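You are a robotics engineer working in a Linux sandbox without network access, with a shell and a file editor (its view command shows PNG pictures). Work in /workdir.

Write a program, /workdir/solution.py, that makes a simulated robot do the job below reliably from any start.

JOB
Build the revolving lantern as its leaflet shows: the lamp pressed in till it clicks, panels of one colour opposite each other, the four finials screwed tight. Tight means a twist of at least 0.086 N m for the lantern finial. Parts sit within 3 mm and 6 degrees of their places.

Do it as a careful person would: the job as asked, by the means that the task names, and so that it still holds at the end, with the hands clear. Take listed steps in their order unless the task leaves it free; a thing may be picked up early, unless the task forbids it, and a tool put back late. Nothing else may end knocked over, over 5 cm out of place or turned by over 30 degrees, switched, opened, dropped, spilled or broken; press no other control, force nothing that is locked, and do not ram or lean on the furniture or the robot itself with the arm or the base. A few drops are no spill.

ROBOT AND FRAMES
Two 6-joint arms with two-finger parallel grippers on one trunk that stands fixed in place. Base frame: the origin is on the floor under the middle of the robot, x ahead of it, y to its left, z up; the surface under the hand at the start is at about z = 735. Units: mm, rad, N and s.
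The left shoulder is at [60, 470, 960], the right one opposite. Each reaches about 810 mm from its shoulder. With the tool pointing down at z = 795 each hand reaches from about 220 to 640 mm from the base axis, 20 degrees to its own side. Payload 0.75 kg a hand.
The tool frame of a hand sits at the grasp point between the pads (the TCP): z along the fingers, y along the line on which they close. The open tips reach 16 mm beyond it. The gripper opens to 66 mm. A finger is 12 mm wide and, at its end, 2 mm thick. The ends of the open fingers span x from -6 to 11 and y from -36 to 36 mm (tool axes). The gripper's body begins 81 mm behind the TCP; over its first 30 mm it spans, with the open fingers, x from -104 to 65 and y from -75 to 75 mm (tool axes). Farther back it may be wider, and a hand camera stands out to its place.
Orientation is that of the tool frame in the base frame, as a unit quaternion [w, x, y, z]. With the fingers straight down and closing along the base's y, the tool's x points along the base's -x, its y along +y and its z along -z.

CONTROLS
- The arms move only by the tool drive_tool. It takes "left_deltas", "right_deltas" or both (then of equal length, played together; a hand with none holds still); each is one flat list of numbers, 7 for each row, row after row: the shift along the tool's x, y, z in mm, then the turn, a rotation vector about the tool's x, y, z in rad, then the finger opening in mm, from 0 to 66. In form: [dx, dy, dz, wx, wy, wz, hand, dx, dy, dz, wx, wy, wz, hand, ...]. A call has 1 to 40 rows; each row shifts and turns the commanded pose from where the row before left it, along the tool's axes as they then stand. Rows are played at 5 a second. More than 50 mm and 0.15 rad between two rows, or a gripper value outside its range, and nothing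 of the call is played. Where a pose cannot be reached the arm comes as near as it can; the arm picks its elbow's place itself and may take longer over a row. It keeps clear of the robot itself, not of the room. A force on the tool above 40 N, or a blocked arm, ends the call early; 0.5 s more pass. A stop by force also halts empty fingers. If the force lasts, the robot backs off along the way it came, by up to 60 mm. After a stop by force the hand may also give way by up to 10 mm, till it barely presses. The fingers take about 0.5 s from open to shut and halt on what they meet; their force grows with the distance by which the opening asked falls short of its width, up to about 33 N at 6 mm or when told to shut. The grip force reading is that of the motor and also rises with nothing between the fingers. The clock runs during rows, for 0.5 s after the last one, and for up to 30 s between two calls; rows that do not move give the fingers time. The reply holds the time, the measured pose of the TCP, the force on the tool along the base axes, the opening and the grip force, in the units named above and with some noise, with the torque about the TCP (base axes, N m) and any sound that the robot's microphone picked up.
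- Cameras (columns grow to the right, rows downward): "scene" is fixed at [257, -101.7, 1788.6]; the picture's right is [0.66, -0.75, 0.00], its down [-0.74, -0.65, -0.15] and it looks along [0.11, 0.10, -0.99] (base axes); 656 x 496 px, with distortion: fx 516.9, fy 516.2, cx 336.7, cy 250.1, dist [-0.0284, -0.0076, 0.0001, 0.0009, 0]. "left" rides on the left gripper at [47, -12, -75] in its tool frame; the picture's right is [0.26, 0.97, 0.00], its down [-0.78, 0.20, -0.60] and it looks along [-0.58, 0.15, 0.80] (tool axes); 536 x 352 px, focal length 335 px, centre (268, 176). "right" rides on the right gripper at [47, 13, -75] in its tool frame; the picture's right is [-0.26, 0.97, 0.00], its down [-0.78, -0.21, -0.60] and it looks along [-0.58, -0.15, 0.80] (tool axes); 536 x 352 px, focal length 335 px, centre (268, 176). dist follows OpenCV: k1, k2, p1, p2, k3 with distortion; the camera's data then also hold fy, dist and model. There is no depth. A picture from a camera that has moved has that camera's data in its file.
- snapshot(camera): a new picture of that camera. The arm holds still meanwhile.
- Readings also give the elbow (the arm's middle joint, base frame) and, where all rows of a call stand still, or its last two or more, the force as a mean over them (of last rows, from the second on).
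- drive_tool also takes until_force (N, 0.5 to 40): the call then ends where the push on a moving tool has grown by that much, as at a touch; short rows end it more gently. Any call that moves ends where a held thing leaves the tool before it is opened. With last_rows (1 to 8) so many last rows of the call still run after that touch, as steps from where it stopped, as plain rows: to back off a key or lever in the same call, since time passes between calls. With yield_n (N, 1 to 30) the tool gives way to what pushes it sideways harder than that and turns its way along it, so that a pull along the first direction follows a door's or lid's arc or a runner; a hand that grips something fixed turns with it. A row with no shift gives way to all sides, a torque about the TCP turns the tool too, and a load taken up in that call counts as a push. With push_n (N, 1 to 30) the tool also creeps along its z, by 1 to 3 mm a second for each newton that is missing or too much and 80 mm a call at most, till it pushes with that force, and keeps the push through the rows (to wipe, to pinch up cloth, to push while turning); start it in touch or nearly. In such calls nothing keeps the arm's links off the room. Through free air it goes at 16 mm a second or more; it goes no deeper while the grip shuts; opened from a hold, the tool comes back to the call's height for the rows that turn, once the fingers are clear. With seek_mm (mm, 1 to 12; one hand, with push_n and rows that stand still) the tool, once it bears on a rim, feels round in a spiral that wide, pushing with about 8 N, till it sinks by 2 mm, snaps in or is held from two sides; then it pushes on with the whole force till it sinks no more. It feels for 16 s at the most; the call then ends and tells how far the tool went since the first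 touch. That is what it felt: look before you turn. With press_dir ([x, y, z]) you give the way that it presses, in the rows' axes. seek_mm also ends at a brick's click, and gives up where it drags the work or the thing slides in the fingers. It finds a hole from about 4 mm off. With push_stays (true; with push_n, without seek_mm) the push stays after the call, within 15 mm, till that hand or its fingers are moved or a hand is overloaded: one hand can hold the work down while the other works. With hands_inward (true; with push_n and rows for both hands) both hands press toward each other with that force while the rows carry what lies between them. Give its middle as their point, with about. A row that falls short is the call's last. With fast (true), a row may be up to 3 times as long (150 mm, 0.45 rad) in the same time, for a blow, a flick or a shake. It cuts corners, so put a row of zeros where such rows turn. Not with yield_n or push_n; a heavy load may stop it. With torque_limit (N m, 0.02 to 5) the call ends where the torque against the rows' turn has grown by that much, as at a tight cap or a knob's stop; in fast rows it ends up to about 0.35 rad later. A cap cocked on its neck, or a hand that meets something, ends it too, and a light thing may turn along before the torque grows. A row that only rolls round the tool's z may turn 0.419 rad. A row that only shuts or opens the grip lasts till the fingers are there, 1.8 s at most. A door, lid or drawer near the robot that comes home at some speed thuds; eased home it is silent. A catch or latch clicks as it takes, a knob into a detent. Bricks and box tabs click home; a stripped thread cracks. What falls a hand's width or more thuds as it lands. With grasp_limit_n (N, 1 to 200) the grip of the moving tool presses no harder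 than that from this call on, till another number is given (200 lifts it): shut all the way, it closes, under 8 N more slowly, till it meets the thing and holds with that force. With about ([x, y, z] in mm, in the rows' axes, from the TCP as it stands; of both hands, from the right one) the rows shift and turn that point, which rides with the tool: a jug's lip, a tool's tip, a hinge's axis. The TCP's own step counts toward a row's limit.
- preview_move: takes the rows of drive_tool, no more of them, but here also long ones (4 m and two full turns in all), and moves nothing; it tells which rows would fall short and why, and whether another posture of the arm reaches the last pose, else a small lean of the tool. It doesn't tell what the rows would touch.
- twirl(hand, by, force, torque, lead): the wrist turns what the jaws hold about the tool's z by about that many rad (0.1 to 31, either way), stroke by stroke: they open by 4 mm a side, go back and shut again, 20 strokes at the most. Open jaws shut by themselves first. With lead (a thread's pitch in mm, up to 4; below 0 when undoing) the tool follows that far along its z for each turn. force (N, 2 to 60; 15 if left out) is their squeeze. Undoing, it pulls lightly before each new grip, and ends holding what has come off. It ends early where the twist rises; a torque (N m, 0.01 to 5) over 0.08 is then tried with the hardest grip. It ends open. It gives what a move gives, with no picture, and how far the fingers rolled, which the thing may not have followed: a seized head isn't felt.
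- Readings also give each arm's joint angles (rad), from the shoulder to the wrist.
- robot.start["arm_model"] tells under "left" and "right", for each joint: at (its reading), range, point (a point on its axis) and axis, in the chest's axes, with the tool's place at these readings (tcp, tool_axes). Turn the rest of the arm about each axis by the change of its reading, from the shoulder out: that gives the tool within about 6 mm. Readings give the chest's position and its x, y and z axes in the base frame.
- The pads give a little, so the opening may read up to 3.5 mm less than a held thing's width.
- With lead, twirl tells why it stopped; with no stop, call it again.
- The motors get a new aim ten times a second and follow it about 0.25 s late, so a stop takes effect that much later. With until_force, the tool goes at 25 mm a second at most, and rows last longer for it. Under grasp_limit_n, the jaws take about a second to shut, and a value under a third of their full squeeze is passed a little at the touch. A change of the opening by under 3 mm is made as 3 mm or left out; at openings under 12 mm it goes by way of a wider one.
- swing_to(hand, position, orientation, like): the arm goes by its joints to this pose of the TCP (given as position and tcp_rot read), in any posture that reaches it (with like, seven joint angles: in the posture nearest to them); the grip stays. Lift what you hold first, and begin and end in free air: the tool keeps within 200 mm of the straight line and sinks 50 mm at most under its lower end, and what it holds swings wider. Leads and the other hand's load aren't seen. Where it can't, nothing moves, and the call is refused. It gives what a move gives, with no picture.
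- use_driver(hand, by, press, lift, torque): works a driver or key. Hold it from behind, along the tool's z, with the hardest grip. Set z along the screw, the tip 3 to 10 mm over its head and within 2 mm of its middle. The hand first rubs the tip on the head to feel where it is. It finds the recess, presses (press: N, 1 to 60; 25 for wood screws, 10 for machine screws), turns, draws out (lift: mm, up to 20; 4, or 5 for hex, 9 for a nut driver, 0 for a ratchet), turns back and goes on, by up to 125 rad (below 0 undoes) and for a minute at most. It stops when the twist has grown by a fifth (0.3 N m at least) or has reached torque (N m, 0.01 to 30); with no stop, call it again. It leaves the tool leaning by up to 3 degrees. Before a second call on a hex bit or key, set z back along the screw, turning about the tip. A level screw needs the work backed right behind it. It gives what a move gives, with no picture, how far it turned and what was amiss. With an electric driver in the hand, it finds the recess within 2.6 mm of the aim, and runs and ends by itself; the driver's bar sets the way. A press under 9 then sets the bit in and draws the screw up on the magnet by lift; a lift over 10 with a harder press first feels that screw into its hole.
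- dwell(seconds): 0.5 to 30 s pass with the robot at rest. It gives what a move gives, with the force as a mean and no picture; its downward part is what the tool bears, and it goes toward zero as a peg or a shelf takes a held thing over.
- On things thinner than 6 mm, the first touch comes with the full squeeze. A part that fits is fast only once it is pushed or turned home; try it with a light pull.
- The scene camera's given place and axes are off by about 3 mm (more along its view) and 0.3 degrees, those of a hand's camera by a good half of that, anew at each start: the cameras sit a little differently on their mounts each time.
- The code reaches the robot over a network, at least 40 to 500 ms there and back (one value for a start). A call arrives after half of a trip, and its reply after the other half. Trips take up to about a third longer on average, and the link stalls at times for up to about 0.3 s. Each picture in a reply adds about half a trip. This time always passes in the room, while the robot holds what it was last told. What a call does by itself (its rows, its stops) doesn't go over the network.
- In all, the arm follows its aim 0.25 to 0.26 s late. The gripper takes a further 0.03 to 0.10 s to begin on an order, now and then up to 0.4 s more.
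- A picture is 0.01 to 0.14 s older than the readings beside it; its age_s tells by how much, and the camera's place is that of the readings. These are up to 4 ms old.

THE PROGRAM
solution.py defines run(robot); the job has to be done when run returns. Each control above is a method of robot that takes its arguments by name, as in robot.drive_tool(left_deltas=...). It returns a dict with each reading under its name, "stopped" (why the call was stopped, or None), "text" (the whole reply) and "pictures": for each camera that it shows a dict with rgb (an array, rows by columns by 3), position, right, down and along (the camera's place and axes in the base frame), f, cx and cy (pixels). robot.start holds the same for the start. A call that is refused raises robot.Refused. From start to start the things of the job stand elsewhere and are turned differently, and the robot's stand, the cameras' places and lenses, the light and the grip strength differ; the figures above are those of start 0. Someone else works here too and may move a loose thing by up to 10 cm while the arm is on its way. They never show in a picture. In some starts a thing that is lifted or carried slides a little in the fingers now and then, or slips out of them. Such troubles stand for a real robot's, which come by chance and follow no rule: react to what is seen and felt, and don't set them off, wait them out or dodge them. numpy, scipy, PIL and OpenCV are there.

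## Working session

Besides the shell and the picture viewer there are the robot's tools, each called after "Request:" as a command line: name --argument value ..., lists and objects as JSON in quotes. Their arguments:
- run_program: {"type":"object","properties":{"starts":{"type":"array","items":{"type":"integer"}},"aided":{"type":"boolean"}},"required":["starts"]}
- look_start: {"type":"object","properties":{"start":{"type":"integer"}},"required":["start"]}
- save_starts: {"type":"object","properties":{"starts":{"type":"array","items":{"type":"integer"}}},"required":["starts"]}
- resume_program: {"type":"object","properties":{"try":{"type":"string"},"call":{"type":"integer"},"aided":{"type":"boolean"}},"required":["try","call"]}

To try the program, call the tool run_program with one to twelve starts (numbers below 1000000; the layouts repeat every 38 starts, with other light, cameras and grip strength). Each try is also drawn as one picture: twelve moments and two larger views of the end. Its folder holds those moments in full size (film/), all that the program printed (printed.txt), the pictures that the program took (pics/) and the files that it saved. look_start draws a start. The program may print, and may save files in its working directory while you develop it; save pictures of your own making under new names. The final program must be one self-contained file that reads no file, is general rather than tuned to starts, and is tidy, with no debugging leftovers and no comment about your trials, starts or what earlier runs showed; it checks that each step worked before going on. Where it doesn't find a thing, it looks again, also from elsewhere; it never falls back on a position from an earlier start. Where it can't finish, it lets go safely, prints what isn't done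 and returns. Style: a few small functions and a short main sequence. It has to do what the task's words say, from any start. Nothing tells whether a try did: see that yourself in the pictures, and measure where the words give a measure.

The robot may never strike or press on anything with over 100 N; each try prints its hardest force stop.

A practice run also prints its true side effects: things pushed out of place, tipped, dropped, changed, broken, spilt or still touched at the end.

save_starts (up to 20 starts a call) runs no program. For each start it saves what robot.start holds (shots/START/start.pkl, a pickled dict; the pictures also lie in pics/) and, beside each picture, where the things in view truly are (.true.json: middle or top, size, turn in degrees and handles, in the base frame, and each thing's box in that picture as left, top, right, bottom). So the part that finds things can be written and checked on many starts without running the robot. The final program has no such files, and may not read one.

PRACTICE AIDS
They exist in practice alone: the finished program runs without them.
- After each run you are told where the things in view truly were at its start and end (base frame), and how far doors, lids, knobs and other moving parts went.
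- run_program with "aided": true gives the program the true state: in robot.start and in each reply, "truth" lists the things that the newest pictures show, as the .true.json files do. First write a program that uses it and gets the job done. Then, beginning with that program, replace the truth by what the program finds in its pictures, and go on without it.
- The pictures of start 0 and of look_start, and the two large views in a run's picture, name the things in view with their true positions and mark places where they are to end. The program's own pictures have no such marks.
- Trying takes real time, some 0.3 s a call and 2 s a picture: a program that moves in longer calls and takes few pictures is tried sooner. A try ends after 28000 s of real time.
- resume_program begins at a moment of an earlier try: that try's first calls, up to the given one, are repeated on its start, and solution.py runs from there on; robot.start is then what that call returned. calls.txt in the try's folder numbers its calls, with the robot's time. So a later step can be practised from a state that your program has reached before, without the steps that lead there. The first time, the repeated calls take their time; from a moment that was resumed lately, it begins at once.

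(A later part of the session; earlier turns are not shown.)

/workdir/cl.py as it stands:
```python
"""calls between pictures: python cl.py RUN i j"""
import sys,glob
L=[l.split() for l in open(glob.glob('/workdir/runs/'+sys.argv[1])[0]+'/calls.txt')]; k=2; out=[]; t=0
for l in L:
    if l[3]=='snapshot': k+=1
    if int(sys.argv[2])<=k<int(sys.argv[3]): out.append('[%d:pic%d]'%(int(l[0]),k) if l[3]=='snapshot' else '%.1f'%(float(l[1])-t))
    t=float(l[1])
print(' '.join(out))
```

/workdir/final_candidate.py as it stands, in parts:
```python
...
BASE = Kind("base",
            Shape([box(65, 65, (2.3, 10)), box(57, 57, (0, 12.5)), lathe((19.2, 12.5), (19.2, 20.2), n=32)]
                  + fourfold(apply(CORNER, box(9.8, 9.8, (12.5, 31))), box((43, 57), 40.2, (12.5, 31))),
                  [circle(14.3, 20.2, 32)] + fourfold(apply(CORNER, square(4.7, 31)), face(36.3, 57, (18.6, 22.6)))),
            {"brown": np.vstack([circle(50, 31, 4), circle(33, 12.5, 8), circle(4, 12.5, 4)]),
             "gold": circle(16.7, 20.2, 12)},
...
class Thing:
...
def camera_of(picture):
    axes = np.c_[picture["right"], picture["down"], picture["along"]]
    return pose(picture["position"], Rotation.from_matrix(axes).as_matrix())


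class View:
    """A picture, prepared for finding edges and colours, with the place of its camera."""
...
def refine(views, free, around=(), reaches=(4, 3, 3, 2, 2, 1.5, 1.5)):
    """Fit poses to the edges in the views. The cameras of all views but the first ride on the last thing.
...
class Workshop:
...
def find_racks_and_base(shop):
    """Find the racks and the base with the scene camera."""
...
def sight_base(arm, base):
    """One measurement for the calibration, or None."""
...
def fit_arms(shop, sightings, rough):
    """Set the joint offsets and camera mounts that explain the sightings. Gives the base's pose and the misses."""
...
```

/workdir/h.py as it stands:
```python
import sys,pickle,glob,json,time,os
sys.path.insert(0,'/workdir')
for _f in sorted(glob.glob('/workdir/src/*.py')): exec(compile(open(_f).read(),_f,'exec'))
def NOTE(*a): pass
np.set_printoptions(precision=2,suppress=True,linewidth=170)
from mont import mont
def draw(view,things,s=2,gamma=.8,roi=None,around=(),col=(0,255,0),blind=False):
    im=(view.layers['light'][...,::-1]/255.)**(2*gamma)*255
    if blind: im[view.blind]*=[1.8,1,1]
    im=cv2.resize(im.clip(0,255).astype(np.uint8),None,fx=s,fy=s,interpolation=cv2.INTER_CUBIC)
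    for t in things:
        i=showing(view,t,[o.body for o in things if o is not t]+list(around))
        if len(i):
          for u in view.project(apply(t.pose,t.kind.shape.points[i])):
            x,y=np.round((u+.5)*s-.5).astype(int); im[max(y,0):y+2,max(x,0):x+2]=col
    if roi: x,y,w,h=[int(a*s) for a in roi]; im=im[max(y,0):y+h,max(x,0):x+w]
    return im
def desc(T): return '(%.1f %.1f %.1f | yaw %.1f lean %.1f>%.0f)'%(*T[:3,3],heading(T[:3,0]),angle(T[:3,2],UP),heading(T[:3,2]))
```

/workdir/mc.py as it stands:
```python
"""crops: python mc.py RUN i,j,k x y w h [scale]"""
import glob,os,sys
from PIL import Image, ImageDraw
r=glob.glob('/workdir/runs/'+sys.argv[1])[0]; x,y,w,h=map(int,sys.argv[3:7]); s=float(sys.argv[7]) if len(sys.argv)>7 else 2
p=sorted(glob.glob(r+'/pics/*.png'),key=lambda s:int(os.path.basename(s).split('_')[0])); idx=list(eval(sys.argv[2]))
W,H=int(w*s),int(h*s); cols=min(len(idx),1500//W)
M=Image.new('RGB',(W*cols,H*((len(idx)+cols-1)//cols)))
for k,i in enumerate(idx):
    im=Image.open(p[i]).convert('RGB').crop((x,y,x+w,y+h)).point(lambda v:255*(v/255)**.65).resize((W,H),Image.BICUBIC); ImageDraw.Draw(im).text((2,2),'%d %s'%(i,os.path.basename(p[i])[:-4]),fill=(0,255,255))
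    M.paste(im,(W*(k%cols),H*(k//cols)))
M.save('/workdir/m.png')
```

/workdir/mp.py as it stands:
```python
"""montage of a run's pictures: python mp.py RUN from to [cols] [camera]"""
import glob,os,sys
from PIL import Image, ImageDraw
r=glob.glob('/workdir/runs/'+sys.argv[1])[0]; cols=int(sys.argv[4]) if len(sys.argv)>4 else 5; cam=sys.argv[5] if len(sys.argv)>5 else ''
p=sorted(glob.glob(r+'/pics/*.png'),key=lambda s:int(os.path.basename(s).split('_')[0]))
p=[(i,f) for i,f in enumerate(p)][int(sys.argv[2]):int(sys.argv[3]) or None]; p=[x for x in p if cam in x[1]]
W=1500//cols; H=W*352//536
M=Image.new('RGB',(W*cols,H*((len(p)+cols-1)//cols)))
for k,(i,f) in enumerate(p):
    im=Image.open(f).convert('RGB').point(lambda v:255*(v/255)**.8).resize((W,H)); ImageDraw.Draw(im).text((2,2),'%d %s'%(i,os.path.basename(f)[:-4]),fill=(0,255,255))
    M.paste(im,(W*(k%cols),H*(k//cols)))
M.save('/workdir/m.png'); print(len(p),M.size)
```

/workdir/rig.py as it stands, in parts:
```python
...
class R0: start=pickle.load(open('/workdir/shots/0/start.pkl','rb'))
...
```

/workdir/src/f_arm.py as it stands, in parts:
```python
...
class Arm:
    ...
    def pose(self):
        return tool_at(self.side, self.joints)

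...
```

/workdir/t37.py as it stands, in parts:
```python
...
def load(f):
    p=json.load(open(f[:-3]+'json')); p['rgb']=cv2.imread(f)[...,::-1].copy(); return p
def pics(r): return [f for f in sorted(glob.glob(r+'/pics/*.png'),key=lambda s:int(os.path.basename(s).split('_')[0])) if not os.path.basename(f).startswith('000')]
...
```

View /workdir/m.png

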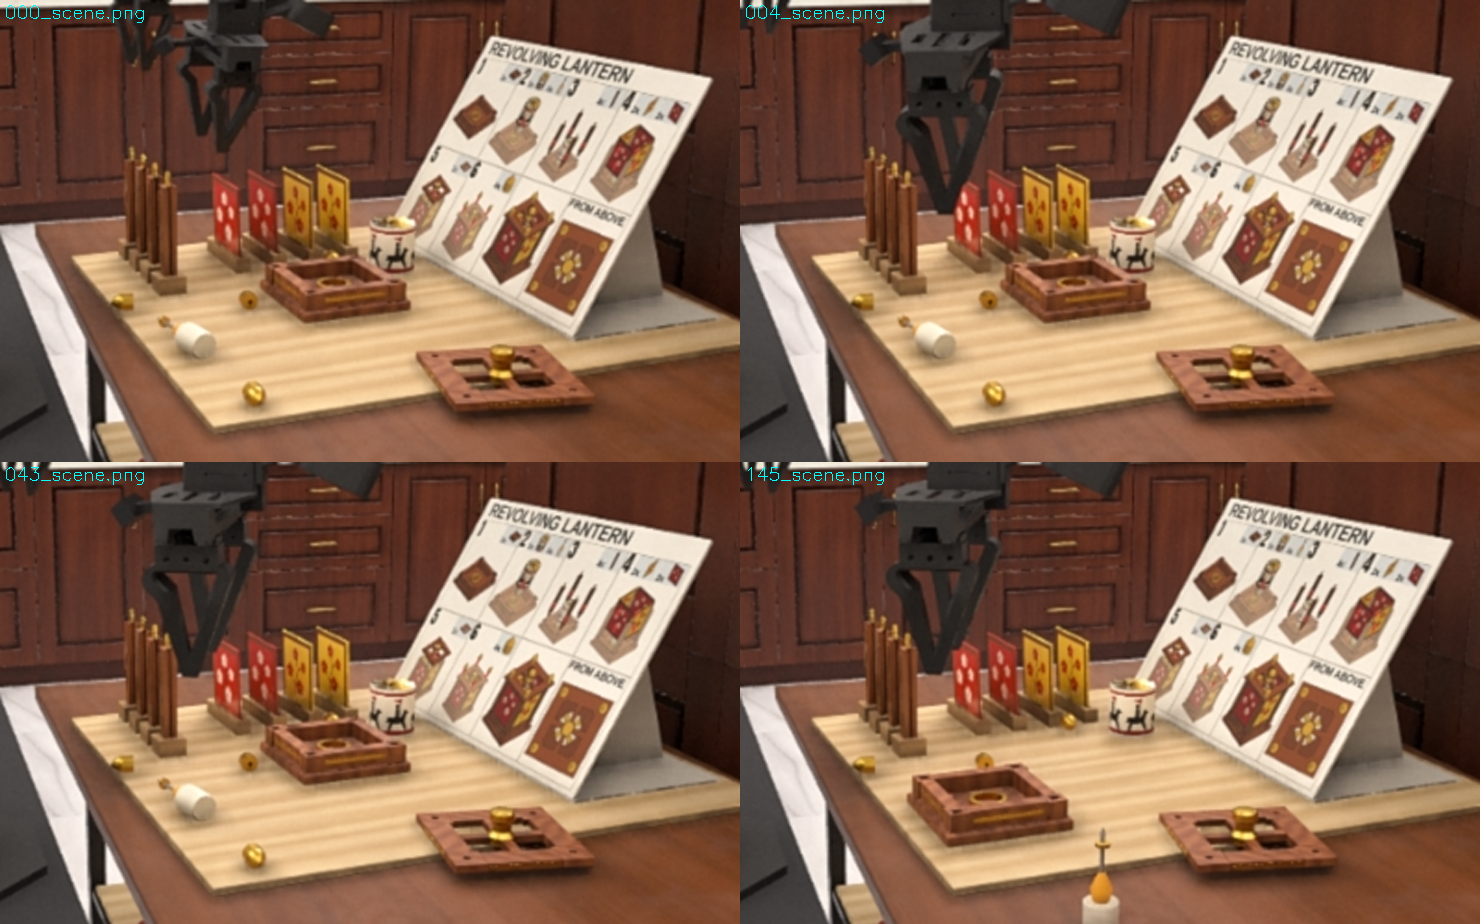

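View /workdir/m45.png

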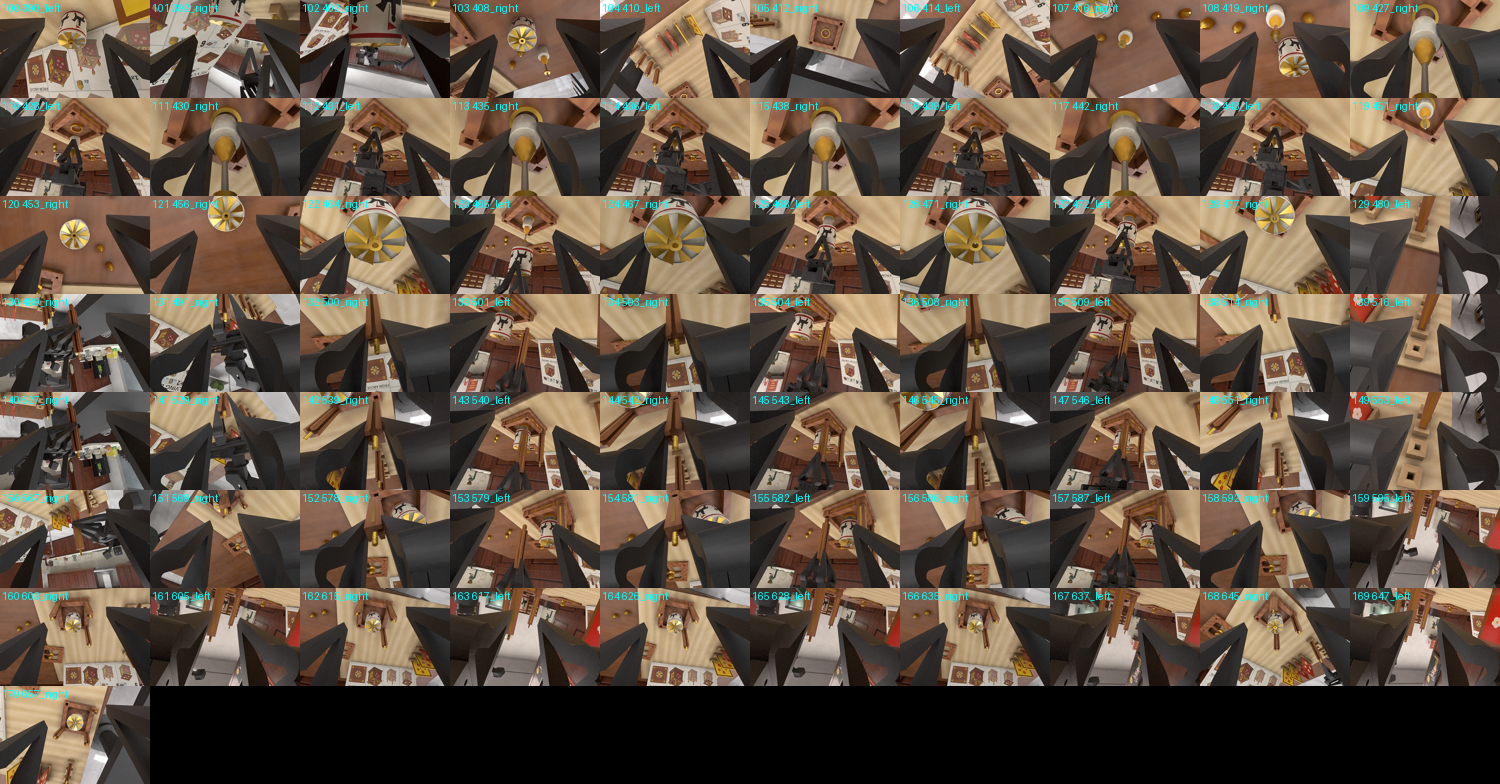

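```bash
cd /workdir && python - <<'EOF'
import cv2,glob,numpy as np
P=sorted(glob.glob('runs/046_start97/film/*'))[6:12]
ims=[]
for f in P:
    im=cv2.imread(f); H,W=im.shape[:2]; im=cv2.resize(im[int(.3*H):int(.85*H),int(.28*W):int(.9*W)],(500,336),interpolation=cv2.INTER_CUBIC); cv2.putText(im,f.split('/')[-1],(4,18),0,.6,(255,255,0)); ims.append(im)
cv2.imwrite('m45.png',np.vstack([np.hstack(ims[:3]),np.hstack(ims[3:])]))
EOF
python mp.py 046_start97 72 107 7; cp m.png o1.png; python mc.py 046_start97 149,159,161,167,169 0 0 536 352 0.9; python cl.py 046_start97 158 171; python cl.py 046_start97 72 104; awk '$1==263||$1==300||$1==340||$1==380||$1==410' runs/046_start97/calls.txt; for i in 553 595 605 617 628 637 647; do cat runs/046_start97/pics/${i}_left.json | cut -c1-150; echo; done
```

```text
35 (1498, 700)
[542:pic158] 7.6 [544:pic159] 1.2 1.4 0.8 1.1 1.2 1.2 1.7 [552:pic160] 3.2 [554:pic161] 1.1 1.4 0.8 0.8 0.8 1.2 1.2 1.2 1.5 [564:pic162] 2.8 [566:pic163] 1.1 1.4 0.8 0.8 1.3 1.2 1.2 1.1 [575:pic164] 3.1 [577:pic165] 1.1 1.3 1.2 1.2 1.2 1.1 [584:pic166] 2.8 [586:pic167] 1.1 1.4 1.1 1.2 1.2 2.1 [593:pic168] 2.4 [595:pic169] 1.1 1.5 0.8 0.8 0.7 1.2 1.2 1.2 2.7 [605:pic170] 7.1 4.8
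[230:pic72] 10.1 5.0 [233:pic73] 1.1 1.4 1.2 1.2 1.2 2.8 [240:pic74] 6.1 [242:pic75] 10.2 [244:pic76] 1.1 1.9 1.2 1.2 1.2 1.2 1.5 1.5 [253:pic77] 4.4 [255:pic78] 4.3 3.6 [258:pic79] 1.1 1.5 0.8 0.7 0.8 1.2 1.6 8.3 [267:pic80] 1.5 1.2 1.0 1.2 5.3 [273:pic81] 6.4 [275:pic82] 1.1 1.4 0.8 1.2 1.1 1.2 2.7 [283:pic83] 6.4 [285:pic84] 3.2 [287:pic85] 3.3 [289:pic86] 20.5 [291:pic87] 1.0 1.4 0.8 0.8 0.8 1.4 1.6 6.3 [300:pic88] 1.2 1.2 1.2 1.4 1.3 [306:pic89] 7.0 [308:pic90] 1.1 1.4 0.8 0.8 0.7 1.2 1.6 6.0 [317:pic91] 1.6 1.2 1.2 1.2 5.5 [323:pic92] 5.7 [325:pic93] 2.2 [327:pic94] 2.2 [329:pic95] 4.8 5.6 [332:pic96] 1.1 1.8 4.8 2.2 1.3 1.0 1.6 2.8 [341:pic97] 2.8 [343:pic98] 2.3 [345:pic99] 2.8 [347:pic100] 6.8 [349:pic101] 1.3 1.6 0.8 1.0 0.8 1.9 1.8 4.1 [358:pic102] 1.5 1.0 1.2 1.1 3.7 [364:pic103] 3.8
263 477.9 s drive_tool
300 563.4 s snapshot
340 638.8 s drive_tool
380 703.9 s drive_tool
410 733.1 s snapshot
{"position": [333.7, 217.9, 913.9], "right": [-0.9626, -0.2046, 0.1779], "down": [-0.2676, 0.8218, -0.5031], "along": [-0.0432, -0.5319, -0.8457], "f"

{"position": [316.2, 204.0, 804.9], "right": [0.9619, 0.1912, -0.1952], "down": [0.1094, 0.3852, 0.9163], "along": [0.2504, -0.9028, 0.3496], "f": 334

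{"position": [323.5, 202.0, 803.4], "right": [0.9728, 0.1298, -0.192], "down": [0.1294, 0.3829, 0.9146], "along": [0.1922, -0.9146, 0.3557], "f": 334.

{"position": [324.0, 197.7, 804.0], "right": [0.9731, 0.1346, -0.1872], "down": [0.1225, 0.3866, 0.9141], "along": [0.1954, -0.9124, 0.3596], "f": 334

{"position": [321.0, 193.8, 803.3], "right": [0.9734, 0.137, -0.1839], "down": [0.1195, 0.3821, 0.9164], "along": [0.1958, -0.9139, 0.3555], "f": 334.

{"position": [307.1, 190.2, 822.6], "right": [0.9537, 0.2361, -0.1862], "down": [0.1155, 0.2842, 0.9518], "along": [0.2776, -0.9292, 0.2438], "f": 334

{"position": [307.0, 194.1, 823.2], "right": [0.945, 0.2726, -0.1805], "down": [0.0993, 0.2866, 0.9529], "along": [0.3115, -0.9184, 0.2437], "f": 334.
```

View /workdir/m45.png

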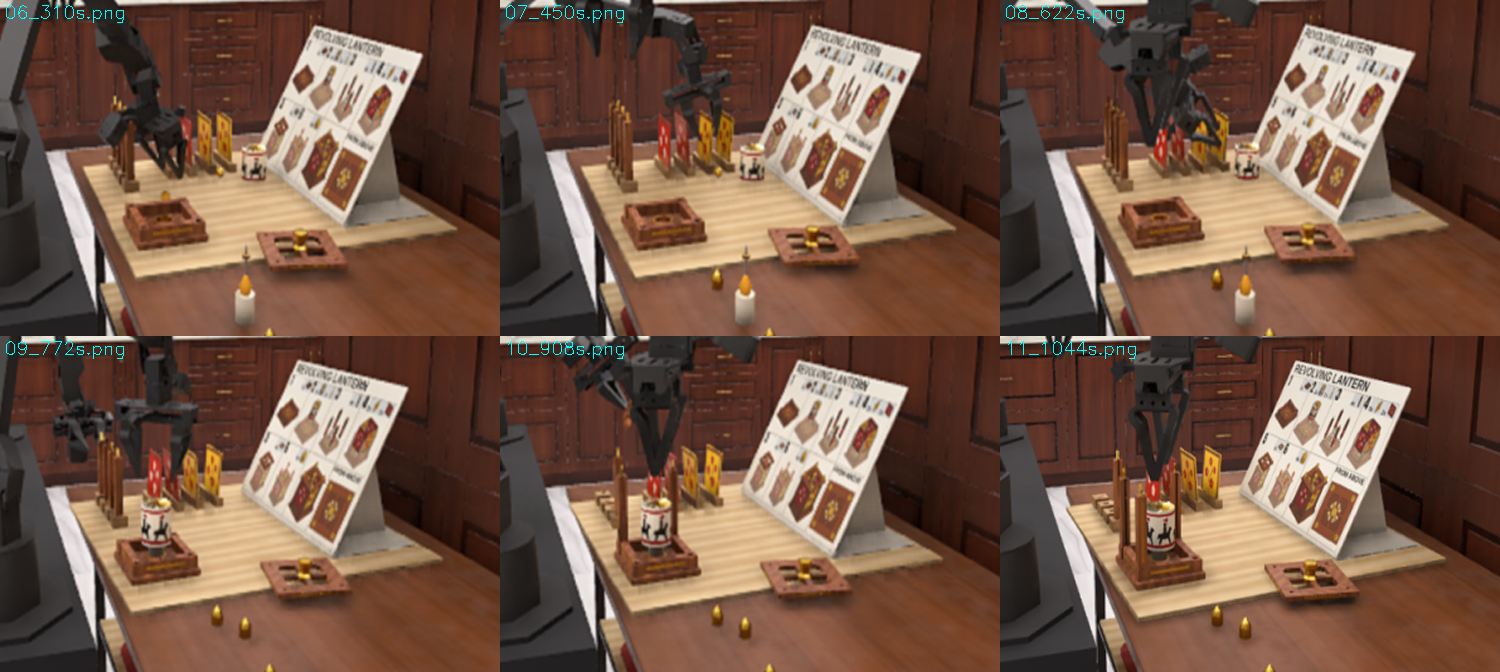

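View /workdir/o1.png

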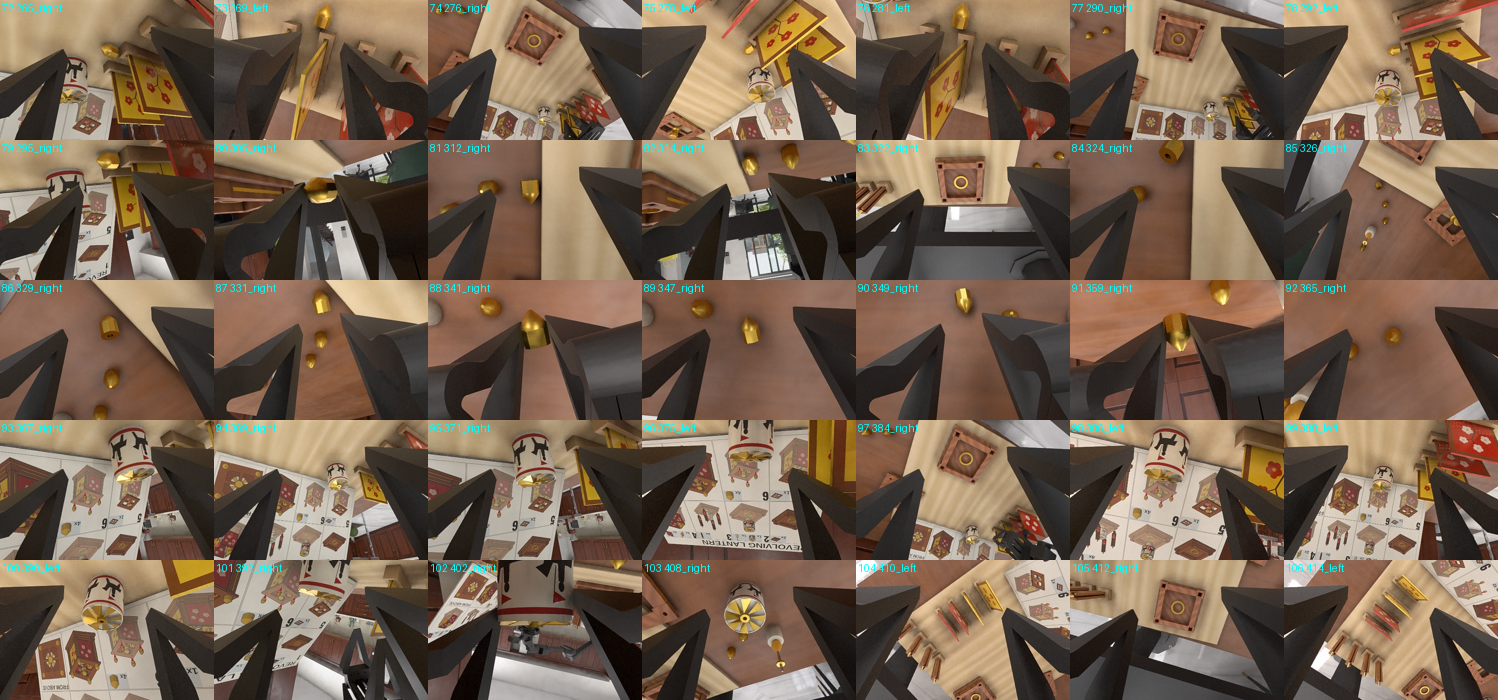

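View /workdir/m.png

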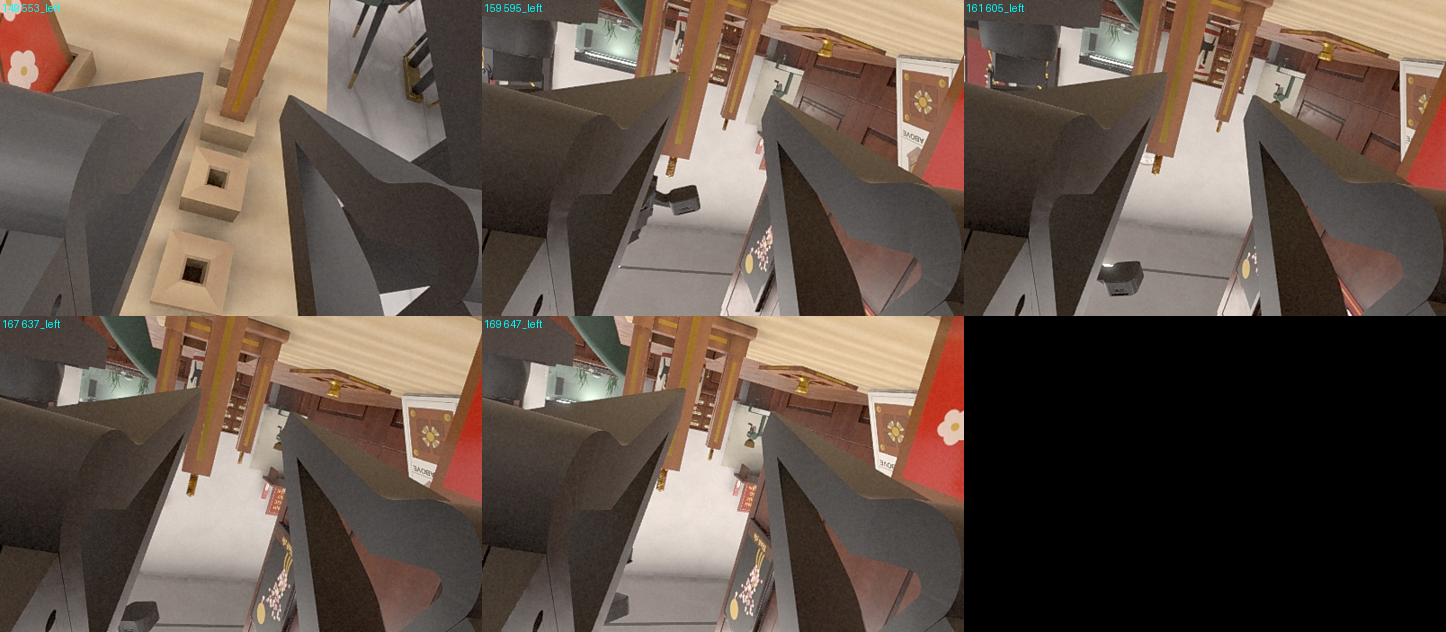

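```bash
cd /workdir; for r in 045 046; do for d in runs/${r}_*; do echo -n "$(stat -c %y $d/calls.txt | cut -c12-16) "; done; echo; done; cat > t57.py <<'EOF'
from t37 import *
def job(r):
    P=pics(r); Q=P[:13]
    class Rb:
        start=R0.start
        def snapshot(s,camera): f=Q.pop(0); assert camera in f,(camera,f); return {'pictures':{camera:load(f)}}
    shop=Workshop(R0); shop.robot=shop.left.robot=shop.right.robot=Rb()
    p=shop.robot.snapshot('scene')['pictures']['scene']; sv=View(p,camera_of(p))
    shop.scene_view=lambda:sv; h.find_racks_and_base(shop)
    base=shop.base; rough=base.pose; S=[]
    b2=Thing(BASE,rough); fo,_=h.refine([sv],[(b2,pose(b2.heart),(9,9,.3,.1,.1,3))],reaches=(3,2,2,1.5))
    for arm in shop.arms:
        arm.width=66
        for i in range(6):
            s=h.sight_base(arm,base)
            if s: S.append(s); base.pose,m=h.fit_arms(shop,S,rough)
    pickle.dump([(a.offsets,a.mount) for a in shop.arms]+[shop.bench.pose,base.pose,rough,b2.pose],open('/tmp/cal_%s.pkl'%r[5:],'wb'))
    return '%s bench %s rough %s refined %.2f %s cal %s shift %s shift2 %s worst %.1f n%d'%(r[5:],desc(shop.bench.pose)[:30],rough[:2,3].round(),fo[0],b2.pose[:2,3].round(),base.pose[:3,3].round(),(base.pose-rough)[:2,3].round(),(base.pose-b2.pose)[:2,3].round(),max(m),len(m))
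if __name__=='__main__':
    with mp.Pool(2) as pool:
        for s in pool.imap(job,sys.argv[1:]): print(s,flush=True)
EOF
time OMP_NUM_THREADS=1 timeout 200 python t57.py runs/046_start97 runs/046_start84
```

```text
00:00 00:00 00:00 00:00 00:00 00:00 00:00 00:00 00:00 00:00 00:00 00:00 
00:00 00:00 00:00 00:00 00:00 00:00 00:00 00:00 00:00 00:00 00:00 00:00 
046_start97 bench (358.9 -2.6 743.9 | yaw 4.2 le rough [ 525. -142.] refined 0.34 [ 529. -146.] cal [544. -77. 744.] shift [19. 65.] shift2 [15. 69.] worst 1.8 n12
046_start84 bench (410.4 83.8 744.1 | yaw -0.1 l rough [595. -29.] refined 0.83 [597. -29.] cal [600. -26. 744.] shift [5. 3.] shift2 [4. 3.] worst 1.6 n12
real	0m19.301s
user	0m32.428s
sys	0m0.551s
```

```bash
cd /workdir && cmp solution.py old/solution_046.py && echo same && wc solution.py && python -c "import ast;ast.parse(open('solution.py').read());print('parses')" && grep -n "open(\|np.load\|imread\|imwrite\|pickle\|truth\|\.save(" solution.py; grep -n "scene_shift" solution.py; ls src
```

```text
same
 2004 11816 93880 solution.py
parses
823:        self.scene_shift, self.side_fix = np.zeros(3), np.eye(4)
937:        return View(picture, pose(self.scene_shift) @ camera_of(picture))
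1050:    shop.scene_shift = np.zeros(3)
1119:    shop.scene_shift = base.pose[:3, 3] - rough[:3, 3]
1121:        thing.pose = pose(shop.scene_shift) @ thing.pose
a_geom.py
b_shape.py
c_kin.py
d_parts.py
e_view.py
f_arm.py
g_world.py
h_survey.py
i_handle.py
j_pass.py
k_fit.py
l_screw.py
m_main.py
```

```bash
cd /workdir && grep -n "#" solution.py | head -60; grep -n -i "start [0-9]\|trial\|earlier run\|debug\|todo" solution.py | head; cat t57.py
```

```text
17:# ---------------------------------------------------------------- poses (4 x 4, mm)
74:# ---------------------------------------------------------------- shapes
177:# ---------------------------------------------------------------- the arms' geometry
265:# ---------------------------------------------------------------- the kit
400:# ---------------------------------------------------------------- pictures
643:# ---------------------------------------------------------------- one arm
809:# ---------------------------------------------------------------- the work place: what is where, and ways through it
863:    # -- moving
919:    # -- looking
1043:# ---------------------------------------------------------------- getting to know the place
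1171:# ---------------------------------------------------------------- taking things up and putting them down
1451:# ---------------------------------------------------------------- from the racks to the right hand
1579:# ---------------------------------------------------------------- fitting parts to the lantern
1742:# ---------------------------------------------------------------- screwing a finial down
1829:# ---------------------------------------------------------------- the steps of the job
624:        trial = Thing(thing.kind, start)
625:        found, _ = refine([view], [(trial, frame, slack)], around)
626:        results.append((found[0], trial.pose))
998:                trial = Thing(thing.kind, guess)
1001:                results.append(best_fit(view, trial, pose(trial.heart), slack, around))
from t37 import *
def job(r):
    P=pics(r); Q=P[:13]
    class Rb:
        start=R0.start
        def snapshot(s,camera): f=Q.pop(0); assert camera in f,(camera,f); return {'pictures':{camera:load(f)}}
    shop=Workshop(R0); shop.robot=shop.left.robot=shop.right.robot=Rb()
    p=shop.robot.snapshot('scene')['pictures']['scene']; sv=View(p,camera_of(p))
    shop.scene_view=lambda:sv; h.find_racks_and_base(shop)
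    base=shop.base; rough=base.pose; S=[]
    b2=Thing(BASE,rough); fo,_=h.refine([sv],[(b2,pose(b2.heart),(9,9,.3,.1,.1,3))],reaches=(3,2,2,1.5))
    for arm in shop.arms:
        arm.width=66
        for i in range(6):
            s=h.sight_base(arm,base)
            if s: S.append(s); base.pose,m=h.fit_arms(shop,S,rough)
    pickle.dump([(a.offsets,a.mount) for a in shop.arms]+[shop.bench.pose,base.pose,rough,b2.pose],open('/tmp/cal_%s.pkl'%r[5:],'wb'))
    return '%s bench %s rough %s refined %.2f %s cal %s shift %s shift2 %s worst %.1f n%d'%(r[5:],desc(shop.bench.pose)[:30],rough[:2,3].round(),fo[0],b2.pose[:2,3].round(),base.pose[:3,3].round(),(base.pose-rough)[:2,3].round(),(base.pose-b2.pose)[:2,3].round(),max(m),len(m))
if __name__=='__main__':
    with mp.Pool(2) as pool:
        for s in pool.imap(job,sys.argv[1:]): print(s,flush=True)
```

```bash
cd /workdir && cat src/h_survey.py
```

```text
# ---------------------------------------------------------------- getting to know the place

UNSURE = 0.25


def find_racks_and_base(shop):
    """Find the racks and the base with the scene camera."""
    shop.scene_shift = np.zeros(3)
    view = shop.scene_view()
    racks = Thing(RACKS, search(view, RACKS, RACKS.rests, np.array([370, 40, BOARD_Z]), (110, 130))[0][1])
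    refine([view], [(racks, pose(racks.heart), (9, 9, 0.3, 0.1, 0.1, 3))], reaches=(3, 2, 2, 1.5))
    shop.bench = Thing(BENCH, racks.pose)
    shop.things = [Thing(kind, racks.pose @ T) for kind, T in RACKED]
    hits = search(view, BASE, BASE.rests, np.array([500, -60, BOARD_Z]), (220, 340), shop.known())
    shop.things.append(Thing(BASE, hits[0][1]))


def varied_viewpoints(shop, arm, point, count):
    """Postures that look at a point and differ as much as they can."""
    obstacles = shop.obstacles()
    options = [q for d in (230, 340) for q in shop.viewpoints(arm, point, d, (-25, 0, 25))]
    options = [q for q in options if abs(q[3]) < 1.2 and tool_at(arm.side, q)[2, 3] > 870
               and shop.room(arm, q, obstacles, 66) >= 30]
    if not options:
        raise Trouble("no view of the base")
    chosen = [min(options, key=lambda q: np.abs(q[3::2]).sum() + shop.whim())]
    while len(chosen) < count:
        chosen.append(max(options, key=lambda q: min(np.linalg.norm((q - c) * (1, 1, 1, 1, 1, 0.5)) for c in chosen)))
    return sorted(chosen, key=lambda q: q[5])


def sight_base(arm, base):
    """One measurement for the calibration, or None."""
    view = arm.view()
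    rests = [turn("z", heading(base.pose[:3, 0]) + a) for a in range(-12, 13, 3)]
    seen = Thing(BASE, search(view, BASE, rests, base.pose[:3, 3], 70)[0][1])
    found, weights = refine([view], [(seen, pose(seen.pose[:3, 3]), (30, 30, 30, 8, 8, 8))],
                            reaches=(9, 8, 7, 6, 5, 4, 4, 3, 3, 2, 2, 1.5, 1.5, 1.5))
    spread = np.linalg.inv(weights) + np.diag([0.2] * 3 + [0.002] * 3) ** 2
    whiten = np.linalg.cholesky(np.linalg.inv(spread)).T
    return (arm, arm.read, inv(view.camera) @ seen.pose, view.camera, whiten) if found[0] > 0.4 else None


def fit_arms(shop, sightings, rough):
    """Set the joint offsets and camera mounts that explain the sightings. Gives the base's pose and the misses."""
    spread = np.r_[10, 10, 0.5, np.radians([0.1, 0.1, 2]),
                   np.tile(np.r_[np.radians([1.5, 1, 1, 3, 3, 3]), 2, 2, 2, np.radians([0.2] * 3)], 2)]

    def misses(x):
        x = x * spread
        for arm, values in zip(shop.arms, x[6:].reshape(2, 12)):
            arm.offsets, arm.mount = values[:6], nudged(MOUNT[arm.side], values[6:])
        return np.array([whiten @ gap(camera @ seen, camera @ inv(tool_at(arm.side, read + arm.offsets) @ arm.mount)
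                                      @ nudged(rough, x[:6])) for arm, read, seen, camera, whiten in sightings])

    x = least_squares(lambda x: np.r_[misses(x).ravel(), x], np.zeros(30), loss="soft_l1", f_scale=2.5).x
    return nudged(rough, x[:6] * spread[:6]), np.linalg.norm(misses(x), axis=1)


def calibrate(shop):
    """Learn from views of the base where the hands truly are; a view that the others belie is left out."""
    base, sightings, misses = shop.base, [], []
    rough = base.pose
    for arm in shop.arms:
        for q in varied_viewpoints(shop, arm, base.heart, 6):
            q = np.clip(q, LOWEST + arm.offsets + 0.03, HIGHEST + arm.offsets - 0.03)
            shop.travel(arm, tool_at(arm.side, q), rest=1)
            sightings += filter(None, [sight_base(arm, base)])
            if sightings:
                base.pose, misses = fit_arms(shop, sightings, rough)
        shop.park(arm)
    while len(sightings) > 10 and max(misses) > 7:
        del sightings[np.argmax(misses)]
        base.pose, misses = fit_arms(shop, sightings, rough)
    if any(sum(s[0] is arm and miss < 7 for s, miss in zip(sightings, misses)) < 5 for arm in shop.arms):
        raise Trouble("the views of the base disagree")
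    shop.scene_shift = base.pose[:3, 3] - rough[:3, 3]
    for thing in shop.resting(base) + [shop.bench]:
        thing.pose = pose(shop.scene_shift) @ thing.pose


def find_loose_parts(shop):
    """Find the parts that lie about; the lamp is listed first, then the others from near to far."""
    wanted, racked = [ROOF, DRUM, LAMP] + [FINIAL] * 4, len(shop.things)
    for view, centre, span in shop.wide_views():
        for kind in dict.fromkeys(wanted):
            for T in list(shop.candidates(view, Thing(kind, None), centre, span)):
                thing = Thing(kind, T)
                if kind in wanted and clearance(*thing.body, [t.body for t in shop.things]) > -1 \
                        and all(np.linalg.norm(t.heart - thing.heart) > 22 for t in shop.things):
                    shop.things.append(thing)
                    wanted.remove(kind)
        if not wanted:
            shop.things[racked:] = sorted(shop.things[racked:], key=lambda t: (
                t.kind is not LAMP, np.linalg.norm(t.heart - SHOULDER["right"])))
            return
    raise Trouble("not found: " + ", ".join(kind.name for kind in wanted))


def sight_racks(shop):
    """Measure the racks with the left hand's camera, and tell the red panels from the yellow ones."""
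    racks = Thing(RACKS, shop.bench.pose)
    view = shop.look_at(apply(racks.pose, (125, 80, 50)), 400, [shop.left])
    racks.pose = search(view, RACKS, RACKS.rests, racks.heart, 25)[0][1]
    found, _ = refine([view], [(racks, pose(racks.heart), (4, 4, 1, 0.2, 0.2, 1))])
    if found[0] < 0.4:
        raise Trouble("the racks don't show")
    shop.bench.pose = racks.pose
    for thing, (_, holder) in zip(shop.things, RACKED):
        thing.pose = racks.pose @ holder
    shares = {panel: yellowness(shop, view, panel) for panel in shop.loose(PANEL)}
    second, third = sorted(shares.values())[1:3]
    if not second <= UNSURE <= third or third - second < 0.15:
        raise Trouble("the panels' colours don't show")
    for panel, share in shares.items():
        panel.red = share <= second


def yellowness(shop, view, panel):
    """The share of yellow in what the view shows of a panel's faces."""
    points = apply(panel.pose, [(x, 0, z) for x in range(-36, 37, 6) for z in range(20, 95, 6)])
    points, eye = points[view.sees(points)], view.camera[:3, 3]
    for shape, at in shop.obstacles(panel):
        points = points[~shape.hides(apply(inv(at), points), apply(inv(at), eye))]
    columns, rows = view.project(points).round().astype(int).T
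    NOTE("yellow", len(points), view.colours["gold"][rows, columns].sum() / max(1, len(points)))
    return view.colours["gold"][rows, columns].mean() if len(points) > 12 else UNSURE
```

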